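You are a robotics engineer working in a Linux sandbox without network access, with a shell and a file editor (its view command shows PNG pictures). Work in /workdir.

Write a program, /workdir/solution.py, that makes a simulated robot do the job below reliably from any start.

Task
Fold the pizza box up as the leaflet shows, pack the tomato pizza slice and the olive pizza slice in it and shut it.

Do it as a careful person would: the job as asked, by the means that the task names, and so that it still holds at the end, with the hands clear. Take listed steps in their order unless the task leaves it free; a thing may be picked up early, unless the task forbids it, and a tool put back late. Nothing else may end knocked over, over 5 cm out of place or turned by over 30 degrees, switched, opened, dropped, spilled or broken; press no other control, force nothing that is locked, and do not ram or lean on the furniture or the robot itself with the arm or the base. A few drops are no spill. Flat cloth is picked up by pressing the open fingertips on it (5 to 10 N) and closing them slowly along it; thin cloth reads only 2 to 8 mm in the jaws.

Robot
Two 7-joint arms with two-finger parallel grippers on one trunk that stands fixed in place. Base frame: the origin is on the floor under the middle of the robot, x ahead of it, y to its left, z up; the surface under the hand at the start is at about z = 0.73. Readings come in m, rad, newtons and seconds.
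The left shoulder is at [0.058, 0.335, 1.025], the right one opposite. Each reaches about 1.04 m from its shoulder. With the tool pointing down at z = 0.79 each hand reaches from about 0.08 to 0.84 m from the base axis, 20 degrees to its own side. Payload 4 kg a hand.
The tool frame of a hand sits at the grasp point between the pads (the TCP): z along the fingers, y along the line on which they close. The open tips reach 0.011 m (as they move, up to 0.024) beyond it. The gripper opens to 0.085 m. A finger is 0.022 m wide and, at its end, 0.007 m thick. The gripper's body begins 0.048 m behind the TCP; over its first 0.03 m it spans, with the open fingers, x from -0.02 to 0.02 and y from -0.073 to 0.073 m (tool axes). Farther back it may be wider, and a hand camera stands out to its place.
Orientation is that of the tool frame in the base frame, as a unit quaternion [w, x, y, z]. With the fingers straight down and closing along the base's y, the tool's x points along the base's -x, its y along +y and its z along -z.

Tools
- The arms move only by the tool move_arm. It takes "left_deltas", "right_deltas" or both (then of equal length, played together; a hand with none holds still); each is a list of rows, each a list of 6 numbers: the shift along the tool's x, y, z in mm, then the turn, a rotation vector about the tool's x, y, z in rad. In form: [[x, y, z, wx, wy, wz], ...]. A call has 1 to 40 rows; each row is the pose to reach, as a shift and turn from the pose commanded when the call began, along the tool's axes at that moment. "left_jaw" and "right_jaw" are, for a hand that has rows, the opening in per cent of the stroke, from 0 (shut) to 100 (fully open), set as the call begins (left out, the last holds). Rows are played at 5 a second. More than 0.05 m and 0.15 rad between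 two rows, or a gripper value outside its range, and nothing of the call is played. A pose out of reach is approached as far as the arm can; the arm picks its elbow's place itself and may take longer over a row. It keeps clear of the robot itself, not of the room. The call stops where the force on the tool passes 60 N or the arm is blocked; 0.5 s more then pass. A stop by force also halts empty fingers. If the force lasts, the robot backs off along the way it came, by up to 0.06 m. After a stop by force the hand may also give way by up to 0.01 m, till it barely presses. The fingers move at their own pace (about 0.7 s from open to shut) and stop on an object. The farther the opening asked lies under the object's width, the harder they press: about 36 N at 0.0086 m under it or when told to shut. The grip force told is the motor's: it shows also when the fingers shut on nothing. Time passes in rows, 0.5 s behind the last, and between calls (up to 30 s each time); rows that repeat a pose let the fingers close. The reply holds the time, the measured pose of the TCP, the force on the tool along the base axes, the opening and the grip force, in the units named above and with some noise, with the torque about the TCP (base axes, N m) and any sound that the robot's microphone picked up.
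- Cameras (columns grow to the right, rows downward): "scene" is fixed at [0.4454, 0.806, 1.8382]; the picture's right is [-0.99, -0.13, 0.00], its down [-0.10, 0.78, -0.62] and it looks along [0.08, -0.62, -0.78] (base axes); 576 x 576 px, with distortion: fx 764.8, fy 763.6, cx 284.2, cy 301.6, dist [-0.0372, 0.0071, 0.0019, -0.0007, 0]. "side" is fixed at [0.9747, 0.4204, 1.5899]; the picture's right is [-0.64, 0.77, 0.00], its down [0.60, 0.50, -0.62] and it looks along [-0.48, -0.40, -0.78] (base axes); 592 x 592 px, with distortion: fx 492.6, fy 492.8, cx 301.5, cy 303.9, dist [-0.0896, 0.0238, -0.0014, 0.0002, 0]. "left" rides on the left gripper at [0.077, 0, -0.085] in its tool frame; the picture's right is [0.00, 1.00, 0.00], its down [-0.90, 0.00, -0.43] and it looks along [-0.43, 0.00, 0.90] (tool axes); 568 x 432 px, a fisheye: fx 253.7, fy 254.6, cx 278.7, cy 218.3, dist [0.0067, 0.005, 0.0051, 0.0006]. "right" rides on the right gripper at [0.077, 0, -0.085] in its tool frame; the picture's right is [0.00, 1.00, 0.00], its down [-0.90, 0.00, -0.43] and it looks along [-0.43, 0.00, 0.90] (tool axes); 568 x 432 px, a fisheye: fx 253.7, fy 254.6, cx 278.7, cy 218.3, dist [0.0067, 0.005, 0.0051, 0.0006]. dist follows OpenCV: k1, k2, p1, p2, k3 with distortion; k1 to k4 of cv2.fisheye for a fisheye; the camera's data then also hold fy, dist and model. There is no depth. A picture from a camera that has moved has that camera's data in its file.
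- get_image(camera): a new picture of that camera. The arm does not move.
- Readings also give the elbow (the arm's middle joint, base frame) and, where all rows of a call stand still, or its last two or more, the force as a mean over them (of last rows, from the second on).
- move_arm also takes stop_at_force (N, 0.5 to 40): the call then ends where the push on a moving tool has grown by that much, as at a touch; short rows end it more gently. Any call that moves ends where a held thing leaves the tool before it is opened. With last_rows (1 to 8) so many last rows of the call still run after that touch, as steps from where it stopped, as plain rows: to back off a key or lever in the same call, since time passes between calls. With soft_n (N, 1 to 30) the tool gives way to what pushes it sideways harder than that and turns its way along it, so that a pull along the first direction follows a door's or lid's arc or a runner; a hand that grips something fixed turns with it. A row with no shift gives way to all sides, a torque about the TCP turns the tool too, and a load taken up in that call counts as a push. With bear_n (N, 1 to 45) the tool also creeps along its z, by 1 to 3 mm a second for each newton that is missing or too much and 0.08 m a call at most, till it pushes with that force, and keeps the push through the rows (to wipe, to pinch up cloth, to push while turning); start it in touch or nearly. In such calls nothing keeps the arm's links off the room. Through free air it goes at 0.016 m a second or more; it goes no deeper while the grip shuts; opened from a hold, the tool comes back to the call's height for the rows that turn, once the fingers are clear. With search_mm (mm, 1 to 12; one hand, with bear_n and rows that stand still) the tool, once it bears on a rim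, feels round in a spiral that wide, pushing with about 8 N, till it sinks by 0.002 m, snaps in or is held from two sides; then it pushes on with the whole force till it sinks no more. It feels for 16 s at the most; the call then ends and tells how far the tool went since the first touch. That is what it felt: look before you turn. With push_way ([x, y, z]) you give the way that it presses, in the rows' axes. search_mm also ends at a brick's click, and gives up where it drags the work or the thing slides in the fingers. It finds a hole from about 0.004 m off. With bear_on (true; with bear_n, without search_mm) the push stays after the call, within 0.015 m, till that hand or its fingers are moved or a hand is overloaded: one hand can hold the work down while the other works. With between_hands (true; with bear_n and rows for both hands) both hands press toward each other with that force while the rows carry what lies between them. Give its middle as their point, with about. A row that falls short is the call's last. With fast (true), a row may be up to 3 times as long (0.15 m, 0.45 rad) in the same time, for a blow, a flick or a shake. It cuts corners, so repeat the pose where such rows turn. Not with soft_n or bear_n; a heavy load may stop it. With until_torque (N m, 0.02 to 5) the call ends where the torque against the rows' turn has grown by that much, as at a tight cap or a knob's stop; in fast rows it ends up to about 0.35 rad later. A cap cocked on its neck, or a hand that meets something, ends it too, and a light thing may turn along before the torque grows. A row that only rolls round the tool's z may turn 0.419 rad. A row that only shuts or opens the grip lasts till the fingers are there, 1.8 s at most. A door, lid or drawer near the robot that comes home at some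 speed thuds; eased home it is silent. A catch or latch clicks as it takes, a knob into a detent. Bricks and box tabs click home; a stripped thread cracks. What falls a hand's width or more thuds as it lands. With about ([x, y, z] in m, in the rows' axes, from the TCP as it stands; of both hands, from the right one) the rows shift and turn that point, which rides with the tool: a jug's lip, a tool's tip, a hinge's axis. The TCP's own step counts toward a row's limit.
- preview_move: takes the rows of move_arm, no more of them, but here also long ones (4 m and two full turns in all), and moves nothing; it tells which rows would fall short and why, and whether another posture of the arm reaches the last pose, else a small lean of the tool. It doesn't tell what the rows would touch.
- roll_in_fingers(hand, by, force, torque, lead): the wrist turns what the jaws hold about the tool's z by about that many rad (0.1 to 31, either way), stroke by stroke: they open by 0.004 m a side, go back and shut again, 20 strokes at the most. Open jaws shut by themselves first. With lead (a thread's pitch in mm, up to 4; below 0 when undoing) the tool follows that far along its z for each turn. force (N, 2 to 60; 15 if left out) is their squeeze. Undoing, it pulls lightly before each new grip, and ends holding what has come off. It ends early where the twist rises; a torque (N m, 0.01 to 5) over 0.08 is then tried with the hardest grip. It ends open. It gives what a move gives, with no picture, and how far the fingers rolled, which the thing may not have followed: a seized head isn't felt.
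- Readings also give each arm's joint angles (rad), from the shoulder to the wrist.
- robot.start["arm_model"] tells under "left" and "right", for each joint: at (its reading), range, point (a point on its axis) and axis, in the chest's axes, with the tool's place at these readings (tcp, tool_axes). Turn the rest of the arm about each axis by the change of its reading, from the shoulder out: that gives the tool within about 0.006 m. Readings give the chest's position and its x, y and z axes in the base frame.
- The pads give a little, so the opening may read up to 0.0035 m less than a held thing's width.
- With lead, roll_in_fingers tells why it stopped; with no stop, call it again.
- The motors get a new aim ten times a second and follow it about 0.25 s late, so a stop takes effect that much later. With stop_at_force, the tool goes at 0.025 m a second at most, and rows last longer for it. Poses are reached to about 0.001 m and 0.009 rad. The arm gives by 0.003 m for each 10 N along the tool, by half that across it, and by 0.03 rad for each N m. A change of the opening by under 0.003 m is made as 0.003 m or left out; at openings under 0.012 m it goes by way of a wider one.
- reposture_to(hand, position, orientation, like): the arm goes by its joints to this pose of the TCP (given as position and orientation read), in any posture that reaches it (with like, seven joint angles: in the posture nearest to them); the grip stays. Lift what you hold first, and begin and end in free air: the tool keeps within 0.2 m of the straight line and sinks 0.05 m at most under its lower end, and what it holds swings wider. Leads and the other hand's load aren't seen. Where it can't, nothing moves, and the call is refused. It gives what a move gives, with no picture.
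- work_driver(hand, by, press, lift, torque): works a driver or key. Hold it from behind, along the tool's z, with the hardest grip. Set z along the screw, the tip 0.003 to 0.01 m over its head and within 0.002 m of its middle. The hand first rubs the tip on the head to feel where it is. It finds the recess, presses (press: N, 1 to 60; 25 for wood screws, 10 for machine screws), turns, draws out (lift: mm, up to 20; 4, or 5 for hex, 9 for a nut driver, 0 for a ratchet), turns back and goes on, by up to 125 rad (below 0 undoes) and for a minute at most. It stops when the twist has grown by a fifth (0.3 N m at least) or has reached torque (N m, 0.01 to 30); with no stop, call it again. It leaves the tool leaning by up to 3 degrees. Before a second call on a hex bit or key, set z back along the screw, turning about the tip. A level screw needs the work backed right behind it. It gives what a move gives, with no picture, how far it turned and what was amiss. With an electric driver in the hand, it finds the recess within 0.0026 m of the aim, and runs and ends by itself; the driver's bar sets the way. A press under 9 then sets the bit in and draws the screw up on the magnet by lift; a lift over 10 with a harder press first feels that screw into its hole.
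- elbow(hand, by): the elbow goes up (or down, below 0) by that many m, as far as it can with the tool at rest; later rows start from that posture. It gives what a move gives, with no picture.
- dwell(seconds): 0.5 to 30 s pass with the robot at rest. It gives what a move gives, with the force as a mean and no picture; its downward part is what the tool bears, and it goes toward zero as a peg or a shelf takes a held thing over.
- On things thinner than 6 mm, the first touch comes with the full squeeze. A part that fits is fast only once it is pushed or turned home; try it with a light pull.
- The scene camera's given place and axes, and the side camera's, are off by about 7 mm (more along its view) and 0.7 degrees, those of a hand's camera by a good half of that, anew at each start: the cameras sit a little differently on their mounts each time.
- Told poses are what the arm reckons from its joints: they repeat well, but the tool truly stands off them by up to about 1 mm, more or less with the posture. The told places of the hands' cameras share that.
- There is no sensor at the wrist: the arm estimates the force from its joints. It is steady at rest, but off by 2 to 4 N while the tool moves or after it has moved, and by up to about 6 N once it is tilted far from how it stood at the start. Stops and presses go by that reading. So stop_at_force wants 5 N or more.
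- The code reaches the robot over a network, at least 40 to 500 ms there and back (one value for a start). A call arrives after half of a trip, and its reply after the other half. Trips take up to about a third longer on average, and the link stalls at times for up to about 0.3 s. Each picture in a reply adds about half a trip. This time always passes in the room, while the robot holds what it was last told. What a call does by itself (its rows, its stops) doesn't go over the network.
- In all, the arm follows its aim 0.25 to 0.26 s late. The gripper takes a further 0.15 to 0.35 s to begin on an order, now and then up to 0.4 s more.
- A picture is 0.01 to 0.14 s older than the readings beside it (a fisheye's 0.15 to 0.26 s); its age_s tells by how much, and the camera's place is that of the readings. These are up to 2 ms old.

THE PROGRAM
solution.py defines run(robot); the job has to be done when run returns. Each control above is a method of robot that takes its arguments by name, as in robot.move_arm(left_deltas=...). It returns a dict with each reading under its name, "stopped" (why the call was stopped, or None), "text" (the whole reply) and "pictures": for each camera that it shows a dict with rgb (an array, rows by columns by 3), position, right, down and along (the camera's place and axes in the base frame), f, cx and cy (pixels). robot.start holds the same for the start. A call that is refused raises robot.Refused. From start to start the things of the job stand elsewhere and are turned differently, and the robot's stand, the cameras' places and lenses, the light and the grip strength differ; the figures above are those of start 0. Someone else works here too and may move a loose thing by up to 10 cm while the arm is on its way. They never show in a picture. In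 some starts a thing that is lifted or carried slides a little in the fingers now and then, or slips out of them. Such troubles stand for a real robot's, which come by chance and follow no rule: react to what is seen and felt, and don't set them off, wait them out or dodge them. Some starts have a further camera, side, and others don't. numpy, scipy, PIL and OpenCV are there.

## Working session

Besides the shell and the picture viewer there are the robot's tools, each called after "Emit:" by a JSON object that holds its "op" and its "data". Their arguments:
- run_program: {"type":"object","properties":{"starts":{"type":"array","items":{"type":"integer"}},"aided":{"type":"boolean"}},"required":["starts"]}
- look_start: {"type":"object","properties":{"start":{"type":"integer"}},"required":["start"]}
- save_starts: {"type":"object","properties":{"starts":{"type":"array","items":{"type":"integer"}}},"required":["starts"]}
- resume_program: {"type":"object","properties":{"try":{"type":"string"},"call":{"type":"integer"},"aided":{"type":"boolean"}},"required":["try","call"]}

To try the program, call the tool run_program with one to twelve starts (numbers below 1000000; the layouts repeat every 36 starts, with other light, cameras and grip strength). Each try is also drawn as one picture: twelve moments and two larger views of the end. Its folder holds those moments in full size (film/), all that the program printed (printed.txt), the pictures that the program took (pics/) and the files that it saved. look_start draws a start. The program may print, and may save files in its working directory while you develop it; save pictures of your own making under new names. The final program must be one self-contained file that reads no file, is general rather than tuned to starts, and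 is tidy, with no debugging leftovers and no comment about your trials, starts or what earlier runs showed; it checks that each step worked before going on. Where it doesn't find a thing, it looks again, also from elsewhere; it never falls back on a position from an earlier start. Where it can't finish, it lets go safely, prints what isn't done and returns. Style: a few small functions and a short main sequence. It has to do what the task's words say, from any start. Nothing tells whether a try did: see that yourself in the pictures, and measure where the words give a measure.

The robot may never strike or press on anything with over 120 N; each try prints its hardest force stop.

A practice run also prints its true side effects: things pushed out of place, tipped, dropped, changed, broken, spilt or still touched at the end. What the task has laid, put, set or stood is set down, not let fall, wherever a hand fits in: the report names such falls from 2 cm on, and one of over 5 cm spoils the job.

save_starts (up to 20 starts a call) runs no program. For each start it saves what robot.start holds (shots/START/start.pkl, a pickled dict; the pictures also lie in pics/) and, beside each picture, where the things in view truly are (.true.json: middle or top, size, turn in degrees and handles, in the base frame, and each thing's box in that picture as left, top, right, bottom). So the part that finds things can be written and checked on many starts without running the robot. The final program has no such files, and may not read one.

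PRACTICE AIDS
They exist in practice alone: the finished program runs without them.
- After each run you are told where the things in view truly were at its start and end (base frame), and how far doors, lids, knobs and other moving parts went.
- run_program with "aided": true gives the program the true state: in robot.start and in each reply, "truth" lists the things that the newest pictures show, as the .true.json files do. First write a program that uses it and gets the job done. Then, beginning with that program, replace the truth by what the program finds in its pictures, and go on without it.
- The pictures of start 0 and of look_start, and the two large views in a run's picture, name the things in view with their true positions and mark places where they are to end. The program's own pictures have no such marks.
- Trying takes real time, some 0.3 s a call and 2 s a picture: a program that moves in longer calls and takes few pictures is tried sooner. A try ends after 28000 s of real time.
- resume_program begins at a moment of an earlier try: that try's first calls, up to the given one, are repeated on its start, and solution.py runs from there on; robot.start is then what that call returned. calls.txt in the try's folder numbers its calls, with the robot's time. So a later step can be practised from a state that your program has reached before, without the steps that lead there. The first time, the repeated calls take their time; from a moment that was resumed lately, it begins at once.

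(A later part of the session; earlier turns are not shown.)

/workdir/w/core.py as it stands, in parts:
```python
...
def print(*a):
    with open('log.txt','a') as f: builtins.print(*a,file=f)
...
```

Emit:
{"op": "run_program", "data": {"starts": [46,55,63,64,68,89,101,125]}}

```text
start 46: the program ran to its end; ended at 10 s after 7 calls; force stops 0; side effects: none; picture: runs/041_start46/film.png
truly, at the start (base frame, m): pizza box middle [0.345, -0.012, 0.731], turned -175.0 degrees; tomato pizza slice middle [0.508, 0.197, 0.751], turned -128.0 degrees; pizza box inside top [0.345, -0.013, 0.732], turned -175.0 degrees; olive pizza slice middle [0.439, 0.248, 0.751], turned -123.0 degrees; pizza box back wall middle [0.355, -0.132, 0.731], turned to -0.0 degrees (shut 90.0, open 0.0); pizza box left side middle [0.461, -0.002, 0.731], turned to 0.0 degrees (shut 90.0, open 0.0); pizza box left back ear middle [0.471, -0.122, 0.731], turned to 0.0 degrees (shut 90.0, open 0.0); pizza box right side middle [0.228, -0.022, 0.731], turned to -0.0 degrees (shut 90.0, open 0.0); serving board middle [0.473, 0.223, 0.737], turned 144.0 degrees; pizza box front wall middle [0.335, 0.108, 0.731], turned to -0.0 degrees (shut 90.0, open 0.0); pizza box right back ear middle [0.238, -0.141, 0.731], turned to 0.0 degrees (shut 90.0, open 0.0); pizza box left front ear middle [0.451, 0.119, 0.731], turned to -0.0 degrees (shut 90.0, open 0.0); pizza box wall top middle [0.332, 0.136, 0.731], turned to -0.0 degrees (shut 90.0, open 0.0); pizza box lid middle [0.364, -0.249, 0.731], turned to 0.0 degrees (shut 90.0, open 0.0); pizza box right front ear middle [0.218, 0.099, 0.731], turned to -0.0 degrees (shut 90.0, open 0.0); bottle pump middle [0.551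, 0.57, 0.796], turned 0.0 degrees
truly, at the end (base frame, m): pizza box middle [0.345, -0.012, 0.731], turned -175.0 degrees; tomato pizza slice middle [0.508, 0.197, 0.751], turned -128.0 degrees; pizza box inside top [0.345, -0.013, 0.732], turned -175.0 degrees; olive pizza slice middle [0.439, 0.248, 0.751], turned -123.0 degrees; pizza box left front ear middle [0.451, 0.119, 0.731], turned to -0.0 degrees (shut 90.0, open 0.0); pizza box left lid wing middle [0.473, -0.244, 0.731], turned to 0.0 degrees (shut 90.0, open 0.0); pizza box lid middle [0.364, -0.249, 0.731], turned to 0.0 degrees (shut 90.0, open 0.0); pizza box front wall middle [0.335, 0.108, 0.731], turned to -0.0 degrees (shut 90.0, open 0.0); pizza box wall top middle [0.332, 0.136, 0.731], turned to -0.0 degrees (shut 90.0, open 0.0); pizza box lid flap middle [0.374, -0.362, 0.731], turned to -0.0 degrees (shut 90.0, open 0.0); pizza box left side middle [0.461, -0.002, 0.731], turned to 0.0 degrees (shut 90.0, open 0.0); pizza box inner wall middle [0.33, 0.164, 0.731], turned to -0.0 degrees (shut 90.0, open 0.0); serving board middle [0.473, 0.223, 0.737], turned 144.0 degrees; pizza box back wall middle [0.355, -0.132, 0.731], turned to -0.0 degrees (shut 90.0, open 0.0); pizza box left back ear middle [0.471, -0.122, 0.731], turned to 0.0 degrees (shut 90.0, open 0.0); pizza box right lid wing middle [0.257, -0.262, 0.731], turned to -0.0 degrees (shut 90.0, open 0.0)
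truly, parts that move: pizza box back wall turns from 90 (shut) to 0 (open) degrees: -0 at the start, -0 to -0 on the way, -0 at the end; pizza box left side turns from 90 (shut) to 0 (open) degrees: 0 at the start, 0 to 0 on the way, 0 at the end; pizza box left back ear turns from 90 (shut) to 0 (open) degrees: 0 at the start, 0 to 0 on the way, 0 at the end; pizza box right side turns from 90 (shut) to 0 (open) degrees: -0 at the start, -0 to -0 on the way, -0 at the end; pizza box front wall turns from 90 (shut) to 0 (open) degrees: -0 at the start, -0 to -0 on the way, -0 at the end; pizza box right back ear turns from 90 (shut) to 0 (open) degrees: 0 at the start, 0 to 0 on the way, 0 at the end; pizza box left front ear turns from 90 (shut) to 0 (open) degrees: -0 at the start, -0 to -0 on the way, -0 at the end; pizza box wall top turns from 90 (shut) to 0 (open) degrees: -0 at the start, -0 to -0 on the way, -0 at the end

start 55: the program ran to its end; ended at 11 s after 7 calls; force stops 0; side effects: none; picture: runs/041_start55/film.png
truly, at the start (base frame, m): pizza box middle [0.417, -0.125, 0.731], turned 165.0 degrees; tomato pizza slice middle [0.478, 0.149, 0.751], turned -53.0 degrees; pizza box inside top [0.417, -0.126, 0.732], turned 165.0 degrees; olive pizza slice middle [0.412, 0.095, 0.752], turned -48.0 degrees; bottle pump middle [0.501, 0.47, 0.796], turned 0.0 degrees; serving board middle [0.445, 0.122, 0.737], turned -141.0 degrees; pizza box back wall middle [0.386, -0.242, 0.731], turned to 0.0 degrees (shut 90.0, open 0.0); pizza box left side middle [0.53, -0.156, 0.731], turned to -0.0 degrees (shut 90.0, open 0.0); pizza box left back ear middle [0.498, -0.271, 0.731], turned to 0.0 degrees (shut 90.0,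 open 0.0); palm brush middle [0.58, 0.475, 0.774], turned 90.0 degrees; pizza box leaflet middle [0.692, -0.134, 0.863], turned -86.0 degrees; pizza box right side middle [0.304, -0.094, 0.731], turned to 0.0 degrees (shut 90.0, open 0.0); pizza box right back ear middle [0.273, -0.21, 0.731], turned to 0.0 degrees (shut 90.0, open 0.0); pizza box inner wall middle [0.463, 0.046, 0.731], turned to 0.0 degrees (shut 90.0, open 0.0); pizza box front wall middle [0.449, -0.009, 0.731], turned to -0.1 degrees (shut 90.0, open 0.0); pizza box wall top middle [0.456, 0.019, 0.731], turned to 0.0 degrees (shut 90.0, open 0.0)
truly, at the end (base frame, m): pizza box middle [0.417, -0.125, 0.731], turned 165.0 degrees; tomato pizza slice middle [0.478, 0.149, 0.751], turned -53.0 degrees; pizza box inside top [0.417, -0.126, 0.732], turned 165.0 degrees; olive pizza slice middle [0.412, 0.095, 0.752], turned -48.0 degrees; serving board middle [0.445, 0.122, 0.737], turned -141.0 degrees; pizza box back wall middle [0.386, -0.242, 0.731], turned to 0.0 degrees (shut 90.0, open 0.0); pizza box inner wall middle [0.463, 0.046, 0.731], turned to 0.0 degrees (shut 90.0, open 0.0); pizza box left back ear middle [0.498, -0.271, 0.731], turned to 0.0 degrees (shut 90.0, open 0.0); pizza box wall top middle [0.456, 0.019, 0.731], turned to 0.0 degrees (shut 90.0, open 0.0); pizza box lid middle [0.355, -0.355, 0.731], turned to -0.0 degrees (shut 90.0, open 0.0); pizza box front wall middle [0.449, -0.009, 0.731], turned to -0.1 degrees (shut 90.0, open 0.0); pizza box right front ear middle [0.336, 0.023, 0.731], turned to -0.0 degrees (shut 90.0, open 0.0); pizza box left lid wing middle [0.459, -0.387, 0.731], turned to -0.0 degrees (shut 90.0, open 0.0); pizza box right back ear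 middle [0.273, -0.21, 0.731], turned to 0.0 degrees (shut 90.0, open 0.0); pizza box left side middle [0.53, -0.156, 0.731], turned to -0.0 degrees (shut 90.0, open 0.0); pizza box right lid wing middle [0.249, -0.33, 0.731], turned to 0.0 degrees (shut 90.0, open 0.0)
truly, parts that move: pizza box back wall turns from 90 (shut) to 0 (open) degrees: 0 at the start, 0 to 0 on the way, 0 at the end; pizza box left side turns from 90 (shut) to 0 (open) degrees: -0 at the start, -0 to -0 on the way, -0 at the end; pizza box left back ear turns from 90 (shut) to 0 (open) degrees: 0 at the start, 0 to 0 on the way, 0 at the end; pizza box right side turns from 90 (shut) to 0 (open) degrees: 0 at the start, 0 to 0 on the way, 0 at the end; pizza box right back ear turns from 90 (shut) to 0 (open) degrees: 0 at the start, 0 to 0 on the way, 0 at the end; pizza box inner wall turns from 90 (shut) to 0 (open) degrees: 0 at the start, 0 to 0 on the way, 0 at the end; pizza box front wall turns from 90 (shut) to 0 (open) degrees: -0.1 at the start, -0.1 to -0.1 on the way, -0.1 at the end; pizza box wall top turns from 90 (shut) to 0 (open) degrees: 0 at the start, 0 to 0 on the way, 0 at the end

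start 63: the program ran to its end; ended at 10 s after 7 calls; force stops 0; side effects: none; picture: runs/041_start63/film.png
truly, at the start (base frame, m): pizza box middle [0.493, -0.16, 0.731], turned 39.0 degrees; tomato pizza slice middle [0.411, 0.23, 0.75], turned 179.0 degrees; pizza box inside top [0.493, -0.159, 0.732], turned 39.0 degrees; olive pizza slice middle [0.41, 0.316, 0.75], turned -176.0 degrees; pizza box front wall middle [0.569, -0.255, 0.731], turned to -0.0 degrees (shut 90.0, open 0.0); pizza box left side middle [0.402, -0.234, 0.731], turned to 0.0 degrees (shut 90.0, open 0.0); pizza box left front ear middle [0.478, -0.328, 0.731], turned to -0.0 degrees (shut 90.0, open 0.0); pizza box wall top middle [0.586, -0.277, 0.731], turned to -0.0 degrees (shut 90.0, open 0.0); pizza box inner wall middle [0.604, -0.299, 0.731], turned to -0.0 degrees (shut 90.0, open 0.0); pizza box right side middle [0.585, -0.087, 0.731], turned to -0.0 degrees (shut 90.0, open 0.0); pizza box right front ear middle [0.66, -0.182, 0.731], turned to -0.0 degrees (shut 90.0, open 0.0); pizza box back wall middle [0.418, -0.066, 0.731], turned to -0.0 degrees (shut 90.0, open 0.0); pizza box left back ear middle [0.327, -0.14, 0.731], turned to 0.0 degrees (shut 90.0, open 0.0); serving board middle [0.411, 0.273, 0.736], turned 91.0 degrees; pizza box right back ear middle [0.51, 0.006, 0.731], turned to 0.0 degrees (shut 90.0, open 0.0); pizza box right lid wing middle [0.427, 0.096, 0.731], turned to 0.0 degrees (shut 90.0, open 0.0)
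truly, at the end (base frame, m): pizza box middle [0.493, -0.16, 0.731], turned 39.0 degrees; tomato pizza slice middle [0.411, 0.23, 0.75], turned 179.0 degrees; pizza box inside top [0.493, -0.159, 0.732], turned 39.0 degrees; olive pizza slice middle [0.41, 0.316, 0.75], turned -176.0 degrees; pizza box right lid wing middle [0.427, 0.096, 0.731], turned to 0.0 degrees (shut 90.0, open 0.0); pizza box left side middle [0.402, -0.234, 0.731], turned to 0.0 degrees (shut 90.0, open 0.0); pizza box left front ear middle [0.478, -0.328, 0.731], turned to -0.0 degrees (shut 90.0, open 0.0); pizza box lid middle [0.345, 0.025, 0.731], turned to -0.0 degrees (shut 90.0, open 0.0); pizza box right back ear middle [0.51, 0.006, 0.731], turned to 0.0 degrees (shut 90.0, open 0.0); pizza box lid flap middle [0.274, 0.113, 0.731], turned to 0.0 degrees (shut 90.0, open 0.0); pizza box front wall middle [0.569, -0.255, 0.731], turned to -0.0 degrees (shut 90.0, open 0.0); pizza box left back ear middle [0.327, -0.14, 0.731], turned to 0.0 degrees (shut 90.0, open 0.0); serving board middle [0.411, 0.273, 0.736], turned 91.0 degrees; pizza box back wall middle [0.418, -0.066, 0.731], turned to -0.0 degrees (shut 90.0, open 0.0); pizza box wall top middle [0.586, -0.277, 0.731], turned to -0.0 degrees (shut 90.0, open 0.0); pizza box inner wall middle [0.604, -0.299, 0.731], turned to -0.0 degrees (shut 90.0, open 0.0)
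truly, parts that move: pizza box front wall turns from 90 (shut) to 0 (open) degrees: -0 at the start, -0 to -0 on the way, -0 at the end; pizza box left side turns from 90 (shut) to 0 (open) degrees: 0 at the start, 0 to 0 on the way, 0 at the end; pizza box left front ear turns from 90 (shut) to 0 (open) degrees: -0 at the start, -0 to -0 on the way, -0 at the end; pizza box wall top turns from 90 (shut) to 0 (open) degrees: -0 at the start, -0 to -0 on the way, -0 at the end; pizza box inner wall turns from 90 (shut) to 0 (open) degrees: -0 at the start, -0 to -0 on the way, -0 at the end; pizza box right side turns from 90 (shut) to 0 (open) degrees: -0 at the start, -0 to -0 on the way, -0 at the end; pizza box right front ear turns from 90 (shut) to 0 (open) degrees: -0 at the start, -0 to -0 on the way, -0 at the end; pizza box back wall turns from 90 (shut) to 0 (open) degrees: -0 at the start, -0 to -0 on the way, -0 at the end

start 64: the program crashed; ended at 4 s after 4 calls; force stops 0; side effects: none; picture: runs/041_start64/film.png
truly, at the start (base frame, m): pizza box middle [0.401, -0.299, 0.731], turned -173.0 degrees; tomato pizza slice middle [0.401, 0.097, 0.75], turned 55.0 degrees; pizza box inside top [0.401, -0.3, 0.732], turned -173.0 degrees; olive pizza slice middle [0.473, 0.05, 0.75], turned 60.0 degrees; pizza box left back ear middle [0.532, -0.403, 0.731], turned to 0.0 degrees (shut 90.0, open 0.0); pizza box back wall middle [0.416, -0.418, 0.731], turned to -0.0 degrees (shut 90.0, open 0.0); pizza box left side middle [0.517, -0.284, 0.731], turned to 0.0 degrees (shut 90.0, open 0.0); pizza box leaflet middle [0.724, -0.328, 0.863], turned -103.0 degrees; serving board middle [0.437, 0.073, 0.736], turned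 -33.0 degrees; pizza box left lid wing middle [0.539, -0.524, 0.731], turned to 0.0 degrees (shut 90.0, open 0.0); pizza box lid middle [0.431, -0.534, 0.731], turned to 0.0 degrees (shut 90.0, open 0.0); pizza box inner wall middle [0.378, -0.123, 0.731], turned to -0.0 degrees (shut 90.0, open 0.0); pizza box right back ear middle [0.3, -0.433, 0.731], turned to 0.0 degrees (shut 90.0, open 0.0); pizza box wall top middle [0.382, -0.151, 0.731], turned to -0.0 degrees (shut 90.0, open 0.0); pizza box right side middle [0.285, -0.314, 0.731], turned to 0.0 degrees (shut 90.0, open 0.0); pizza box left front ear middle [0.501, -0.163, 0.731], turned to -0.0 degrees (shut 90.0, open 0.0)
truly, at the end (base frame, m): pizza box middle [0.401, -0.299, 0.731], turned -173.0 degrees; tomato pizza slice middle [0.401, 0.097, 0.75], turned 55.0 degrees; pizza box inside top [0.401, -0.3, 0.732], turned -173.0 degrees; olive pizza slice middle [0.473, 0.05, 0.75], turned 60.0 degrees; serving board middle [0.437, 0.073, 0.736], turned -33.0 degrees; pizza box front wall middle [0.385, -0.179, 0.731], turned to -0.0 degrees (shut 90.0, open 0.0); pizza box wall top middle [0.382, -0.151, 0.731], turned to -0.0 degrees (shut 90.0, open 0.0); pizza box left front ear middle [0.501, -0.163, 0.731], turned to -0.0 degrees (shut 90.0, open 0.0); pizza box left side middle [0.517, -0.284, 0.731], turned to 0.0 degrees (shut 90.0, open 0.0); pizza box inner wall middle [0.378, -0.123, 0.731], turned to -0.0 degrees (shut 90.0, open 0.0); pizza box right front ear middle [0.269, -0.193, 0.731], turned to -0.0 degrees (shut 90.0, open 0.0); pizza box right side middle [0.285, -0.314, 0.731], turned to 0.0 degrees (shut 90.0, open 0.0); bottle pump middle [0.551, 0.42, 0.796], turned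 0.0 degrees; pizza box back wall middle [0.416, -0.418, 0.731], turned to -0.0 degrees (shut 90.0, open 0.0); pizza box left back ear middle [0.532, -0.403, 0.731], turned to 0.0 degrees (shut 90.0, open 0.0); pizza box leaflet middle [0.724, -0.328, 0.863], turned -103.0 degrees
truly, parts that move: pizza box left back ear turns from 90 (shut) to 0 (open) degrees: 0 at the start, 0 to 0 on the way, 0 at the end; pizza box back wall turns from 90 (shut) to 0 (open) degrees: -0 at the start, -0 to -0 on the way, -0 at the end; pizza box left side turns from 90 (shut) to 0 (open) degrees: 0 at the start, 0 to 0 on the way, 0 at the end; pizza box left lid wing turns from 90 (shut) to 0 (open) degrees: 0 at the start, 0 to 0 on the way, 0 at the end; pizza box lid turns from 90 (shut) to 0 (open) degrees: 0 at the start, 0 to 0 on the way, 0 at the end; pizza box inner wall turns from 90 (shut) to 0 (open) degrees: -0 at the start, -0 to -0 on the way, -0 at the end; pizza box right back ear turns from 90 (shut) to 0 (open) degrees: 0 at the start, 0 to 0 on the way, 0 at the end; pizza box wall top turns from 90 (shut) to 0 (open) degrees: -0 at the start, -0 to -0 on the way, -0 at the end
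Traceback (most recent call last):
  File "solution.py", line 291, in run
    def run(robot): main(Bot(robot))
                    ~~~~^^^^^^^^^^^^
  File "solution.py", line 288, in main
    travel(b,left=P(0.42,0.1,1.06,360),right=P(0.42,-0.27,1.06,0)); b.move(left=b.cmd['left'],hold=1,log=False)
    ~~~~~~^^^^^^^^^^^^^^^^^^^^^^^^^^^^^^^^^^^^^^^^^^^^^^^^^^^^^^^^
  File "solution.py", line 184, in travel
    b.move(**{h:turn_path(h,b.cmd[h],p) for h,p in to.items()},log=False,w=0.7)
    ~~~~~~^^^^^^^^^^^^^^^^^^^^^^^^^^^^^^^^^^^^^^^^^^^^^^^^^^^^^^^^^^^^^^^^^^^^^
  File "solution.py", line 62, in move
    if strict and 'stop_at_force' not in opt: raise Halt()
                                              ^^^^^^^^^^^^
<run_path>.Halt

start 68: the program ran to its end; ended at 9 s after 7 calls; force stops 0; side effects: none; picture: runs/041_start68/film.png
truly, at the start (base frame, m): pizza box middle [0.389, -0.164, 0.731], turned -147.0 degrees; tomato pizza slice middle [0.393, 0.228, 0.75], turned 80.0 degrees; pizza box inside top [0.389, -0.165, 0.732], turned -147.0 degrees; olive pizza slice middle [0.478, 0.216, 0.75], turned 85.0 degrees; serving board middle [0.436, 0.222, 0.736], turned -8.0 degrees; pizza box left back ear middle [0.552, -0.201, 0.731], turned to 0.0 degrees (shut 90.0, open 0.0); pizza box back wall middle [0.455, -0.265, 0.731], turned to -0.0 degrees (shut 90.0, open 0.0); pizza box left side middle [0.487, -0.1, 0.731], turned to 0.0 degrees (shut 90.0, open 0.0); pizza box left front ear middle [0.42, 0.001, 0.731], turned to -0.0 degrees (shut 90.0, open 0.0); pizza box left lid wing middle [0.612, -0.307, 0.731], turned to 0.0 degrees (shut 90.0, open 0.0); pizza box lid middle [0.519, -0.363, 0.731], turned to 0.0 degrees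 (shut 90.0, open 0.0); bottle pump middle [0.551, 0.52, 0.796], turned 0.0 degrees; pizza box right back ear middle [0.357, -0.329, 0.731], turned to 0.0 degrees (shut 90.0, open 0.0); pizza box leaflet middle [0.801, -0.142, 0.863], turned -101.0 degrees; pizza box right side middle [0.291, -0.229, 0.731], turned to 0.0 degrees (shut 90.0, open 0.0); pizza box front wall middle [0.323, -0.063, 0.731], turned to -0.0 degrees (shut 90.0, open 0.0)
truly, at the end (base frame, m): pizza box middle [0.389, -0.164, 0.731], turned -147.0 degrees; tomato pizza slice middle [0.393, 0.228, 0.75], turned 80.0 degrees; pizza box inside top [0.389, -0.165, 0.732], turned -147.0 degrees; olive pizza slice middle [0.478, 0.216, 0.75], turned 85.0 degrees; pizza box back wall middle [0.455, -0.265, 0.731], turned to -0.0 degrees (shut 90.0, open 0.0); pizza box right back ear middle [0.357, -0.329, 0.731], turned to 0.0 degrees (shut 90.0, open 0.0); pizza box left front ear middle [0.42, 0.001, 0.731], turned to -0.0 degrees (shut 90.0, open 0.0); serving board middle [0.436, 0.222, 0.736], turned -8.0 degrees; pizza box lid middle [0.519, -0.363, 0.731], turned to 0.0 degrees (shut 90.0, open 0.0); pizza box right side middle [0.291, -0.229, 0.731], turned to 0.0 degrees (shut 90.0, open 0.0); pizza box left back ear middle [0.552, -0.201, 0.731], turned to 0.0 degrees (shut 90.0, open 0.0); pizza box right lid wing middle [0.43, -0.426, 0.731], turned to 0.0 degrees (shut 90.0, open 0.0); pizza box inner wall middle [0.292, -0.016, 0.731], turned to -0.0 degrees (shut 90.0, open 0.0); pizza box wall top middle [0.307, -0.04, 0.731], turned to -0.0 degrees (shut 90.0, open 0.0); pizza box left side middle [0.487, -0.1, 0.731], turned to 0.0 degrees (shut 90.0, open 0.0); pizza box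 front wall middle [0.323, -0.063, 0.731], turned to -0.0 degrees (shut 90.0, open 0.0)
truly, parts that move: pizza box left back ear turns from 90 (shut) to 0 (open) degrees: 0 at the start, 0 to 0 on the way, 0 at the end; pizza box back wall turns from 90 (shut) to 0 (open) degrees: -0 at the start, -0 to -0 on the way, -0 at the end; pizza box left side turns from 90 (shut) to 0 (open) degrees: 0 at the start, 0 to 0 on the way, 0 at the end; pizza box left front ear turns from 90 (shut) to 0 (open) degrees: -0 at the start, -0 to -0 on the way, -0 at the end; pizza box left lid wing turns from 90 (shut) to 0 (open) degrees: 0 at the start, 0 to 0 on the way, 0 at the end; pizza box lid turns from 90 (shut) to 0 (open) degrees: 0 at the start, 0 to 0 on the way, 0 at the end; pizza box right back ear turns from 90 (shut) to 0 (open) degrees: 0 at the start, 0 to 0 on the way, 0 at the end; pizza box right side turns from 90 (shut) to 0 (open) degrees: 0 at the start, 0 to 0 on the way, 0 at the end

start 89: the program crashed; ended at 5 s after 4 calls; force stops 0; side effects: none; picture: runs/041_start89/film.png
truly, at the start (base frame, m): pizza box middle [0.572, -0.018, 0.731], turned -153.0 degrees; tomato pizza slice middle [0.582, 0.353, 0.75], turned 4.0 degrees; pizza box inside top [0.572, -0.019, 0.732], turned -153.0 degrees; olive pizza slice middle [0.591, 0.268, 0.75], turned 9.0 degrees; serving board middle [0.586, 0.31, 0.736], turned -84.0 degrees; bottle pump middle [0.651, 0.62, 0.796], turned 0.0 degrees; pizza box right back ear middle [0.522, -0.178, 0.731], turned to 0.0 degrees (shut 90.0, open 0.0); pizza box right side middle [0.467, -0.072, 0.731], turned to 0.0 degrees (shut 90.0, open 0.0); pizza box back wall middle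 [0.627, -0.126, 0.731], turned to -0.0 degrees (shut 90.0, open 0.0); pizza box right lid wing middle [0.585, -0.283, 0.731], turned to 0.0 degrees (shut 90.0, open 0.0); pizza box lid middle [0.68, -0.23, 0.731], turned to 0.0 degrees (shut 90.0, open 0.0); pizza box inner wall middle [0.491, 0.139, 0.731], turned to -0.0 degrees (shut 90.0, open 0.0); pizza box right front ear middle [0.412, 0.037, 0.731], turned to -0.0 degrees (shut 90.0, open 0.0); pizza box left back ear middle [0.73, -0.072, 0.731], turned to 0.0 degrees (shut 90.0, open 0.0); palm brush middle [0.73, 0.625, 0.774], turned 90.0 degrees; pizza box front wall middle [0.517, 0.089, 0.731], turned to -0.0 degrees (shut 90.0, open 0.0)
truly, at the end (base frame, m): pizza box middle [0.572, -0.018, 0.731], turned -153.0 degrees; tomato pizza slice middle [0.582, 0.353, 0.75], turned 4.0 degrees; pizza box inside top [0.572, -0.019, 0.732], turned -153.0 degrees; olive pizza slice middle [0.591, 0.268, 0.75], turned 9.0 degrees; pizza box inner wall middle [0.491, 0.139, 0.731], turned to -0.0 degrees (shut 90.0, open 0.0); pizza box wall top middle [0.504, 0.114, 0.731], turned to -0.0 degrees (shut 90.0, open 0.0); pizza box right back ear middle [0.522, -0.178, 0.731], turned to 0.0 degrees (shut 90.0, open 0.0); pizza box front wall middle [0.517, 0.089, 0.731], turned to -0.0 degrees (shut 90.0, open 0.0); pizza box right front ear middle [0.412, 0.037, 0.731], turned to -0.0 degrees (shut 90.0, open 0.0); pizza box right side middle [0.467, -0.072, 0.731], turned to 0.0 degrees (shut 90.0, open 0.0); pizza box right lid wing middle [0.585, -0.283, 0.731], turned to 0.0 degrees (shut 90.0, open 0.0); pizza box left front ear middle [0.62, 0.143, 0.731], turned to -0.0 degrees (shut 90.0, open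 0.0); serving board middle [0.586, 0.31, 0.736], turned -84.0 degrees; pizza box back wall middle [0.627, -0.126, 0.731], turned to -0.0 degrees (shut 90.0, open 0.0); pizza box lid middle [0.68, -0.23, 0.731], turned to 0.0 degrees (shut 90.0, open 0.0)
truly, parts that move: pizza box right back ear turns from 90 (shut) to 0 (open) degrees: 0 at the start, 0 to 0 on the way, 0 at the end; pizza box right side turns from 90 (shut) to 0 (open) degrees: 0 at the start, 0 to 0 on the way, 0 at the end; pizza box back wall turns from 90 (shut) to 0 (open) degrees: -0 at the start, -0 to -0 on the way, -0 at the end; pizza box right lid wing turns from 90 (shut) to 0 (open) degrees: 0 at the start, 0 to 0 on the way, 0 at the end; pizza box lid turns from 90 (shut) to 0 (open) degrees: 0 at the start, 0 to 0 on the way, 0 at the end; pizza box inner wall turns from 90 (shut) to 0 (open) degrees: -0 at the start, -0 to -0 on the way, -0 at the end; pizza box right front ear turns from 90 (shut) to 0 (open) degrees: -0 at the start, -0 to -0 on the way, -0 at the end; pizza box left back ear turns from 90 (shut) to 0 (open) degrees: 0 at the start, 0 to 0 on the way, 0 at the end
Traceback (most recent call last):
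  File "solution.py", line 291, in run
    def run(robot): main(Bot(robot))
                    ~~~~^^^^^^^^^^^^
  File "solution.py", line 288, in main
    travel(b,left=P(0.42,0.1,1.06,360),right=P(0.42,-0.27,1.06,0)); b.move(left=b.cmd['left'],hold=1,log=False)
    ~~~~~~^^^^^^^^^^^^^^^^^^^^^^^^^^^^^^^^^^^^^^^^^^^^^^^^^^^^^^^^
  File "solution.py", line 184, in travel
    b.move(**{h:turn_path(h,b.cmd[h],p) for h,p in to.items()},log=False,w=0.7)
    ~~~~~~^^^^^^^^^^^^^^^^^^^^^^^^^^^^^^^^^^^^^^^^^^^^^^^^^^^^^^^^^^^^^^^^^^^^^
  File "solution.py", line 62, in move
    if strict and 'stop_at_force' not in opt: raise Halt()
                                              ^^^^^^^^^^^^
<run_path>.Halt

start 101: the program crashed; ended at 7 s after 4 calls; force stops 0; side effects: none; picture: runs/041_start101/film.png
truly, at the start (base frame, m): pizza box middle [0.467, -0.044, 0.731], turned -152.0 degrees; tomato pizza slice middle [0.514, 0.294, 0.75], turned -101.0 degrees; pizza box inside top [0.467, -0.045, 0.732], turned -152.0 degrees; olive pizza slice middle [0.429, 0.307, 0.75], turned -96.0 degrees; bottle pump middle [0.601, 0.62, 0.796], turned 0.0 degrees; pizza box right side middle [0.364, -0.099, 0.731], turned to 0.0 degrees (shut 90.0, open 0.0); pizza box back wall middle [0.524, -0.15, 0.731], turned to -0.0 degrees (shut 90.0, open 0.0); pizza box right back ear middle [0.421, -0.205, 0.731], turned to 0.0 degrees (shut 90.0, open 0.0); pizza box left side middle [0.57, 0.011, 0.731], turned to 0.0 degrees (shut 90.0, open 0.0); pizza box front wall middle [0.41, 0.062, 0.731], turned to -0.0 degrees (shut 90.0, open 0.0); pizza box right front ear middle [0.306, 0.008, 0.731], turned to -0.0 degrees (shut 90.0, open 0.0); pizza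 box left back ear middle [0.626, -0.095, 0.731], turned to 0.0 degrees (shut 90.0, open 0.0); serving board middle [0.472, 0.301, 0.736], turned 171.0 degrees; pizza box wall top middle [0.396, 0.087, 0.731], turned to -0.0 degrees (shut 90.0, open 0.0); palm brush middle [0.68, 0.625, 0.774], turned 90.0 degrees; pizza box lid middle [0.579, -0.254, 0.731], turned to 0.0 degrees (shut 90.0, open 0.0)
truly, at the end (base frame, m): pizza box middle [0.467, -0.044, 0.731], turned -152.0 degrees; tomato pizza slice middle [0.514, 0.294, 0.75], turned -101.0 degrees; pizza box inside top [0.467, -0.045, 0.732], turned -152.0 degrees; olive pizza slice middle [0.429, 0.307, 0.75], turned -96.0 degrees; pizza box right back ear middle [0.421, -0.205, 0.731], turned to 0.0 degrees (shut 90.0, open 0.0); pizza box inner wall middle [0.383, 0.112, 0.731], turned to -0.0 degrees (shut 90.0, open 0.0); pizza box wall top middle [0.396, 0.087, 0.731], turned to -0.0 degrees (shut 90.0, open 0.0); pizza box front wall middle [0.41, 0.062, 0.731], turned to -0.0 degrees (shut 90.0, open 0.0); pizza box left front ear middle [0.512, 0.118, 0.731], turned to -0.0 degrees (shut 90.0, open 0.0); pizza box right lid wing middle [0.485, -0.308, 0.731], turned to 0.0 degrees (shut 90.0, open 0.0); pizza box back wall middle [0.524, -0.15, 0.731], turned to -0.0 degrees (shut 90.0, open 0.0); serving board middle [0.472, 0.301, 0.736], turned 171.0 degrees; pizza box right side middle [0.364, -0.099, 0.731], turned to 0.0 degrees (shut 90.0, open 0.0); pizza box lid middle [0.579, -0.254, 0.731], turned to 0.0 degrees (shut 90.0, open 0.0); pizza box right front ear middle [0.306, 0.008, 0.731], turned to -0.0 degrees (shut 90.0, open 0.0); pizza box left side middle [0.57, 0.011, 0.731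], turned to 0.0 degrees (shut 90.0, open 0.0)
truly, parts that move: pizza box right side turns from 90 (shut) to 0 (open) degrees: 0 at the start, 0 to 0 on the way, 0 at the end; pizza box back wall turns from 90 (shut) to 0 (open) degrees: -0 at the start, -0 to -0 on the way, -0 at the end; pizza box right back ear turns from 90 (shut) to 0 (open) degrees: 0 at the start, 0 to 0 on the way, 0 at the end; pizza box left side turns from 90 (shut) to 0 (open) degrees: 0 at the start, 0 to 0 on the way, 0 at the end; pizza box front wall turns from 90 (shut) to 0 (open) degrees: -0 at the start, -0 to -0 on the way, -0 at the end; pizza box right front ear turns from 90 (shut) to 0 (open) degrees: -0 at the start, -0 to -0 on the way, -0 at the end; pizza box left back ear turns from 90 (shut) to 0 (open) degrees: 0 at the start, 0 to 0 on the way, 0 at the end; pizza box wall top turns from 90 (shut) to 0 (open) degrees: -0 at the start, -0 to -0 on the way, -0 at the end
Traceback (most recent call last):
  File "solution.py", line 291, in run
    def run(robot): main(Bot(robot))
                    ~~~~^^^^^^^^^^^^
  File "solution.py", line 288, in main
    travel(b,left=P(0.42,0.1,1.06,360),right=P(0.42,-0.27,1.06,0)); b.move(left=b.cmd['left'],hold=1,log=False)
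    ~~~~~~^^^^^^^^^^^^^^^^^^^^^^^^^^^^^^^^^^^^^^^^^^^^^^^^^^^^^^^^
  File "solution.py", line 184, in travel
    b.move(**{h:turn_path(h,b.cmd[h],p) for h,p in to.items()},log=False,w=0.7)
    ~~~~~~^^^^^^^^^^^^^^^^^^^^^^^^^^^^^^^^^^^^^^^^^^^^^^^^^^^^^^^^^^^^^^^^^^^^^
  File "solution.py", line 62, in move
    if strict and 'stop_at_force' not in opt: raise Halt()
                                              ^^^^^^^^^^^^
<run_path>.Halt

start 125: the program ran to its end; ended at 9 s after 7 calls; force stops 0; side effects: none; picture: runs/041_start125/film.png
truly, at the start (base frame, m): pizza box middle [0.572, -0.018, 0.731], turned -153.0 degrees; tomato pizza slice middle [0.582, 0.353, 0.75], turned 4.0 degrees; pizza box inside top [0.572, -0.019, 0.732], turned -153.0 degrees; olive pizza slice middle [0.591, 0.268, 0.75], turned 9.0 degrees; pizza box right back ear middle [0.522, -0.178, 0.731], turned to 0.0 degrees (shut 90.0, open 0.0); pizza box right side middle [0.467, -0.072, 0.731], turned to 0.0 degrees (shut 90.0, open 0.0); pizza box back wall middle [0.627, -0.126, 0.731], turned to -0.0 degrees (shut 90.0, open 0.0); serving board middle [0.586, 0.31, 0.736], turned -84.0 degrees; pizza box right lid wing middle [0.585, -0.283, 0.731], turned to 0.0 degrees (shut 90.0, open 0.0); pizza box inner wall middle [0.491, 0.139, 0.731], turned to -0.0 degrees (shut 90.0, open 0.0); pizza box lid middle [0.68, -0.23, 0.731], turned to 0.0 degrees (shut 90.0, open 0.0); pizza box right front ear middle [0.412, 0.037, 0.731], turned to -0.0 degrees (shut 90.0, open 0.0); pizza box left front ear middle [0.62, 0.143, 0.731], turned to -0.0 degrees (shut 90.0, open 0.0); pizza box wall top middle [0.504, 0.114, 0.731], turned to -0.0 degrees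 (shut 90.0, open 0.0); pizza box left back ear middle [0.73, -0.072, 0.731], turned to 0.0 degrees (shut 90.0, open 0.0); pizza box front wall middle [0.517, 0.089, 0.731], turned to -0.0 degrees (shut 90.0, open 0.0)
truly, at the end (base frame, m): pizza box middle [0.572, -0.018, 0.731], turned -153.0 degrees; tomato pizza slice middle [0.582, 0.353, 0.75], turned 4.0 degrees; pizza box inside top [0.572, -0.019, 0.732], turned -153.0 degrees; olive pizza slice middle [0.591, 0.268, 0.75], turned 9.0 degrees; pizza box right front ear middle [0.412, 0.037, 0.731], turned to -0.0 degrees (shut 90.0, open 0.0); pizza box inner wall middle [0.491, 0.139, 0.731], turned to -0.0 degrees (shut 90.0, open 0.0); pizza box wall top middle [0.504, 0.114, 0.731], turned to -0.0 degrees (shut 90.0, open 0.0); pizza box front wall middle [0.517, 0.089, 0.731], turned to -0.0 degrees (shut 90.0, open 0.0); pizza box right back ear middle [0.522, -0.178, 0.731], turned to 0.0 degrees (shut 90.0, open 0.0); pizza box right lid wing middle [0.585, -0.283, 0.731], turned to 0.0 degrees (shut 90.0, open 0.0); pizza box right side middle [0.467, -0.072, 0.731], turned to 0.0 degrees (shut 90.0, open 0.0); pizza box left front ear middle [0.62, 0.143, 0.731], turned to -0.0 degrees (shut 90.0, open 0.0); pizza box back wall middle [0.627, -0.126, 0.731], turned to -0.0 degrees (shut 90.0, open 0.0); serving board middle [0.586, 0.31, 0.736], turned -84.0 degrees; pizza box lid middle [0.68, -0.23, 0.731], turned to 0.0 degrees (shut 90.0, open 0.0); pizza box left side middle [0.676, 0.035, 0.731], turned to 0.0 degrees (shut 90.0, open 0.0)
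truly, parts that move: pizza box right back ear turns from 90 (shut) to 0 (open) degrees: 0 at the start, 0 to 0 on the way, 0 at the end; pizza box right side turns from 90 (shut) to 0 (open) degrees: 0 at the start, 0 to 0 on the way, 0 at the end; pizza box back wall turns from 90 (shut) to 0 (open) degrees: -0 at the start, -0 to -0 on the way, -0 at the end; pizza box right lid wing turns from 90 (shut) to 0 (open) degrees: 0 at the start, 0 to 0 on the way, 0 at the end; pizza box inner wall turns from 90 (shut) to 0 (open) degrees: -0 at the start, -0 to -0 on the way, -0 at the end; pizza box lid turns from 90 (shut) to 0 (open) degrees: 0 at the start, 0 to 0 on the way, 0 at the end; pizza box right front ear turns from 90 (shut) to 0 (open) degrees: -0 at the start, -0 to -0 on the way, -0 at the end; pizza box left front ear turns from 90 (shut) to 0 (open) degrees: -0 at the start, -0 to -0 on the way, -0 at the end
```

```bash
cd /workdir; for s in 64 89 101; do cut -c1-420 runs/041_start$s/log.txt; done; python3 - <<'E'
import pickle,numpy as np
from scipy.spatial.transform import Rotation as Rot
np.set_printoptions(precision=2,suppress=True,linewidth=200)
for s in range(36):
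    S=pickle.load(open(f'shots/{s}/start.pkl','rb'))
    az=lambda q:np.degrees(np.arctan2(*Rot.from_quat([*q[1:],q[0]]).as_matrix()[1::-1,0]))
    print(s,np.array(S['left_joint angles']),'%.0f'%az(S['left_orientation']),np.array(S['right_joint angles']),'%.0f'%az(S['right_orientation']))
print(S['arm_model']['left']['range'])
E
```

```text
   TEXT 4 ['right hand out of reach, approached as far as the arm can: row 7 (row 7: joint 6, 7 at its end (1 is at the shoulder); short by 0.001 m and 0.122 rad)']
   BAD left [ 0.1 49.3 21.4] 2.2196617499485374 None [-0.2  1.9  0.6] [ 0.9  2.6 -0.5]
   BAD right [ 0.2 36.5 21.3] 2.344936118026756 None [-0.2  1.9  0.6] [ 0.9  2.6 -0.5]
   TEXT 4 ['left hand out of reach, approached as far as the arm can: row 5 (row 5: joint 6, 7 at its end (1 is at the shoulder); short by 0.004 m and 0.122 rad)']
   BAD left [ 0.  59.  23.7] 2.6050542191675072 None [ 0.3 -1.   0.6] [1.6 0.4 0. ]
   BAD right [-0.8 39.7 22.9] 2.481648340273038 None [ 0.3 -1.   0.6] [1.6 0.4 0. ]
   TEXT 4 ['left hand out of reach, approached as far as the arm can: row 5 (row 5: joint 6, 7 at its end (1 is at the shoulder); short by 0.004 m and 0.122 rad)']
   BAD left [-1.  59.2 24.4] 2.605053119058876 None [ 0.2 -1.4  0.2] [ 0.9 -2.4  0.5]
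   BAD right [-0.2 39.9 23.8] 2.487972132097049 None [ 0.2 -1.4  0.2] [ 0.9 -2.4  0.5]
0 [-0.32  0.41 -0.71  1.59  0.28  1.25  2.7 ] 180 [-0.28  0.55 -0.95  1.4   0.45  1.41  2.47] 180
1 [-0.68  0.5  -1.22  1.59  0.48  1.39  2.57] 180 [ 0.2   0.37 -0.48  1.37  0.17  1.44  2.46] 180
2 [ 0.04  0.27 -0.49  1.54  0.13  1.36  2.59] -180 [-0.38  0.53 -0.96  1.54  0.45  1.3   2.51] 180
3 [ 0.38  0.46  0.97  1.36 -0.37  1.52 -2.58] -180 [ 0.47  0.54 -0.29  1.43  0.16  1.19  2.37] 180
4 [-0.9   0.67 -1.62  1.63  0.67  1.55  2.4 ] -180 [ 0.36  0.4  -0.34  1.29  0.13  1.47  2.46] 180
5 [-0.09  0.56 -0.78  1.31  0.39  1.43  2.48] -180 [-0.39  0.57 -1.06  1.49  0.51  1.37  2.44] 180
6 [ 0.36  0.39 -0.3   1.32  0.11  1.45  2.48] 180 [-0.93  0.64 -1.62  1.61  0.64  1.57  2.44] 180
7 [-0.2   0.47 -0.71  1.49  0.31  1.3   2.61] -180 [-0.19  0.54 -0.84  1.37  0.4   1.4   2.5 ] 180
8 [ 0.12  0.62 -0.54  1.35  0.32  1.26  2.47] 180 [-0.87  0.65 -1.57  1.6   0.65  1.55  2.41] 180
9 [-0.48  0.82 -1.22  1.35  0.76  1.47  2.45] 180 [-0.25  0.58 -0.88  1.51  0.46  1.26  2.45] 180
10 [ 0.08  0.71  0.86  1.23 -0.53  1.42 -2.41] 180 [ 0.15  0.39 -0.56  1.4   0.21  1.41  2.43] 180
11 [-0.72  0.61 -1.14  1.59  0.57  1.32  2.64] -180 [ 0.19  0.41 -0.52  1.43  0.2   1.36  2.42] 180
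12 [ 0.12  0.34 -0.52  1.45  0.17  1.4   2.5 ] 180 [-0.42  0.47 -0.94  1.52  0.39  1.34  2.58] 180
13 [-0.41  0.61 -0.8   1.42  0.44  1.29  2.72] -180 [-0.07  0.6  -0.75  1.4   0.41  1.3   2.44] 180
14 [-0.21  0.45 -0.72  1.41  0.29  1.4   2.62] 180 [-0.72  0.7  -1.47  1.63  0.7   1.46  2.32] 180
15 [-0.28  0.57 -0.91  1.5   0.46  1.3   2.46] 180 [-0.32  0.56 -0.93  1.52  0.46  1.29  2.48] -180
16 [-0.21  0.37 -0.6   1.47  0.21  1.36  2.74] 180 [-0.51  0.71 -1.06  1.41  0.62  1.38  2.57] 180
17 [ 0.56  0.56  0.94  1.59 -0.48  1.24 -2.67] -180 [ 0.6   0.29 -0.18  1.48  0.05  1.38  2.35] 180
18 [-0.02  0.53 -0.64  1.32  0.31  1.39  2.53] 180 [-0.37  0.55 -0.97  1.54  0.46  1.3   2.48] 180
19 [-0.26  0.56 -0.78  1.39  0.39  1.35  2.62] 180 [-0.26  0.58 -0.87  1.54  0.46  1.23  2.45] 180
20 [-0.56  0.69 -1.05  1.47  0.61  1.33  2.61] -180 [-0.24  0.57 -0.89  1.47  0.45  1.31  2.46] 180
21 [-0.03  0.58 -0.69  1.35  0.37  1.35  2.47] -180 [-0.79  0.65 -1.52  1.58  0.65  1.52  2.4 ] 180
22 [-0.77  0.72 -1.28  1.52  0.7   1.42  2.59] 180 [ 0.38  0.43 -0.31  1.39  0.13  1.33  2.44] 180
23 [-0.09  0.49 -0.62  1.43  0.29  1.31  2.59] -180 [-0.5   0.62 -1.26  1.46  0.59  1.49  2.38] 180
24 [ 0.19  0.62 -0.5   1.23  0.29  1.36  2.46] -180 [ 0.49  0.46  0.95  1.66 -0.4   1.23 -2.6 ] 180
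25 [-0.14  0.53 -0.69  1.48  0.34  1.26  2.54] 180 [-0.3   0.54 -0.93  1.45  0.43  1.37  2.49] 180
26 [-0.17  0.52 -0.7   1.54  0.35  1.22  2.56] 180 [-0.35  0.74 -0.94  1.33  0.59  1.36  2.56] 180
27 [-0.45  0.53 -1.04  1.54  0.47  1.33  2.5 ] -180 [-0.35  0.52 -0.95  1.48  0.42  1.36  2.52] 180
28 [ 0.41  0.33 -0.45  1.54  0.15  1.31  2.26] 180 [ 0.28  0.63  0.9   1.42 -0.49  1.33 -2.49] -180
29 [-0.71  0.61 -1.27  1.42  0.58  1.53  2.61] -180 [ 0.24  0.38 -0.44  1.38  0.16  1.41  2.47] 180
30 [-0.2   0.42 -0.61  1.55  0.25  1.25  2.69] 180 [-0.4   0.56 -1.11  1.39  0.49  1.49  2.46] 180
31 [ 0.56  0.57  0.96  1.52 -0.47  1.3  -2.69] -180 [ 0.58  0.28 -0.2   1.52  0.06  1.35  2.36] -180
32 [-0.5   0.72 -1.29  1.58  0.71  1.38  2.27] 180 [-0.25  0.55 -0.9   1.41  0.43  1.38  2.48] 180
33 [-0.12  0.6  -0.77  1.46  0.43  1.25  2.44] -180 [-0.15  0.55 -0.81  1.38  0.39  1.38  2.49] 180
34 [ 0.14  0.62 -0.54  1.29  0.31  1.31  2.46] -180 [ 0.68  0.48  1.1   1.64 -0.44  1.3  -2.65] 180
35 [-0.33  0.52 -0.99  1.38  0.43  1.47  2.5 ] 180 [-0.37  0.57 -1.09  1.4   0.5   1.46  2.44] 180
[[-3.05433, 3.05433], [-2.19911, 2.19911], [-3.05433, 3.05433], [0.03491, 2.53073], [-3.05433, 3.05433], [-2.04204, 2.04204], [-3.05433, 3.05433]]
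```

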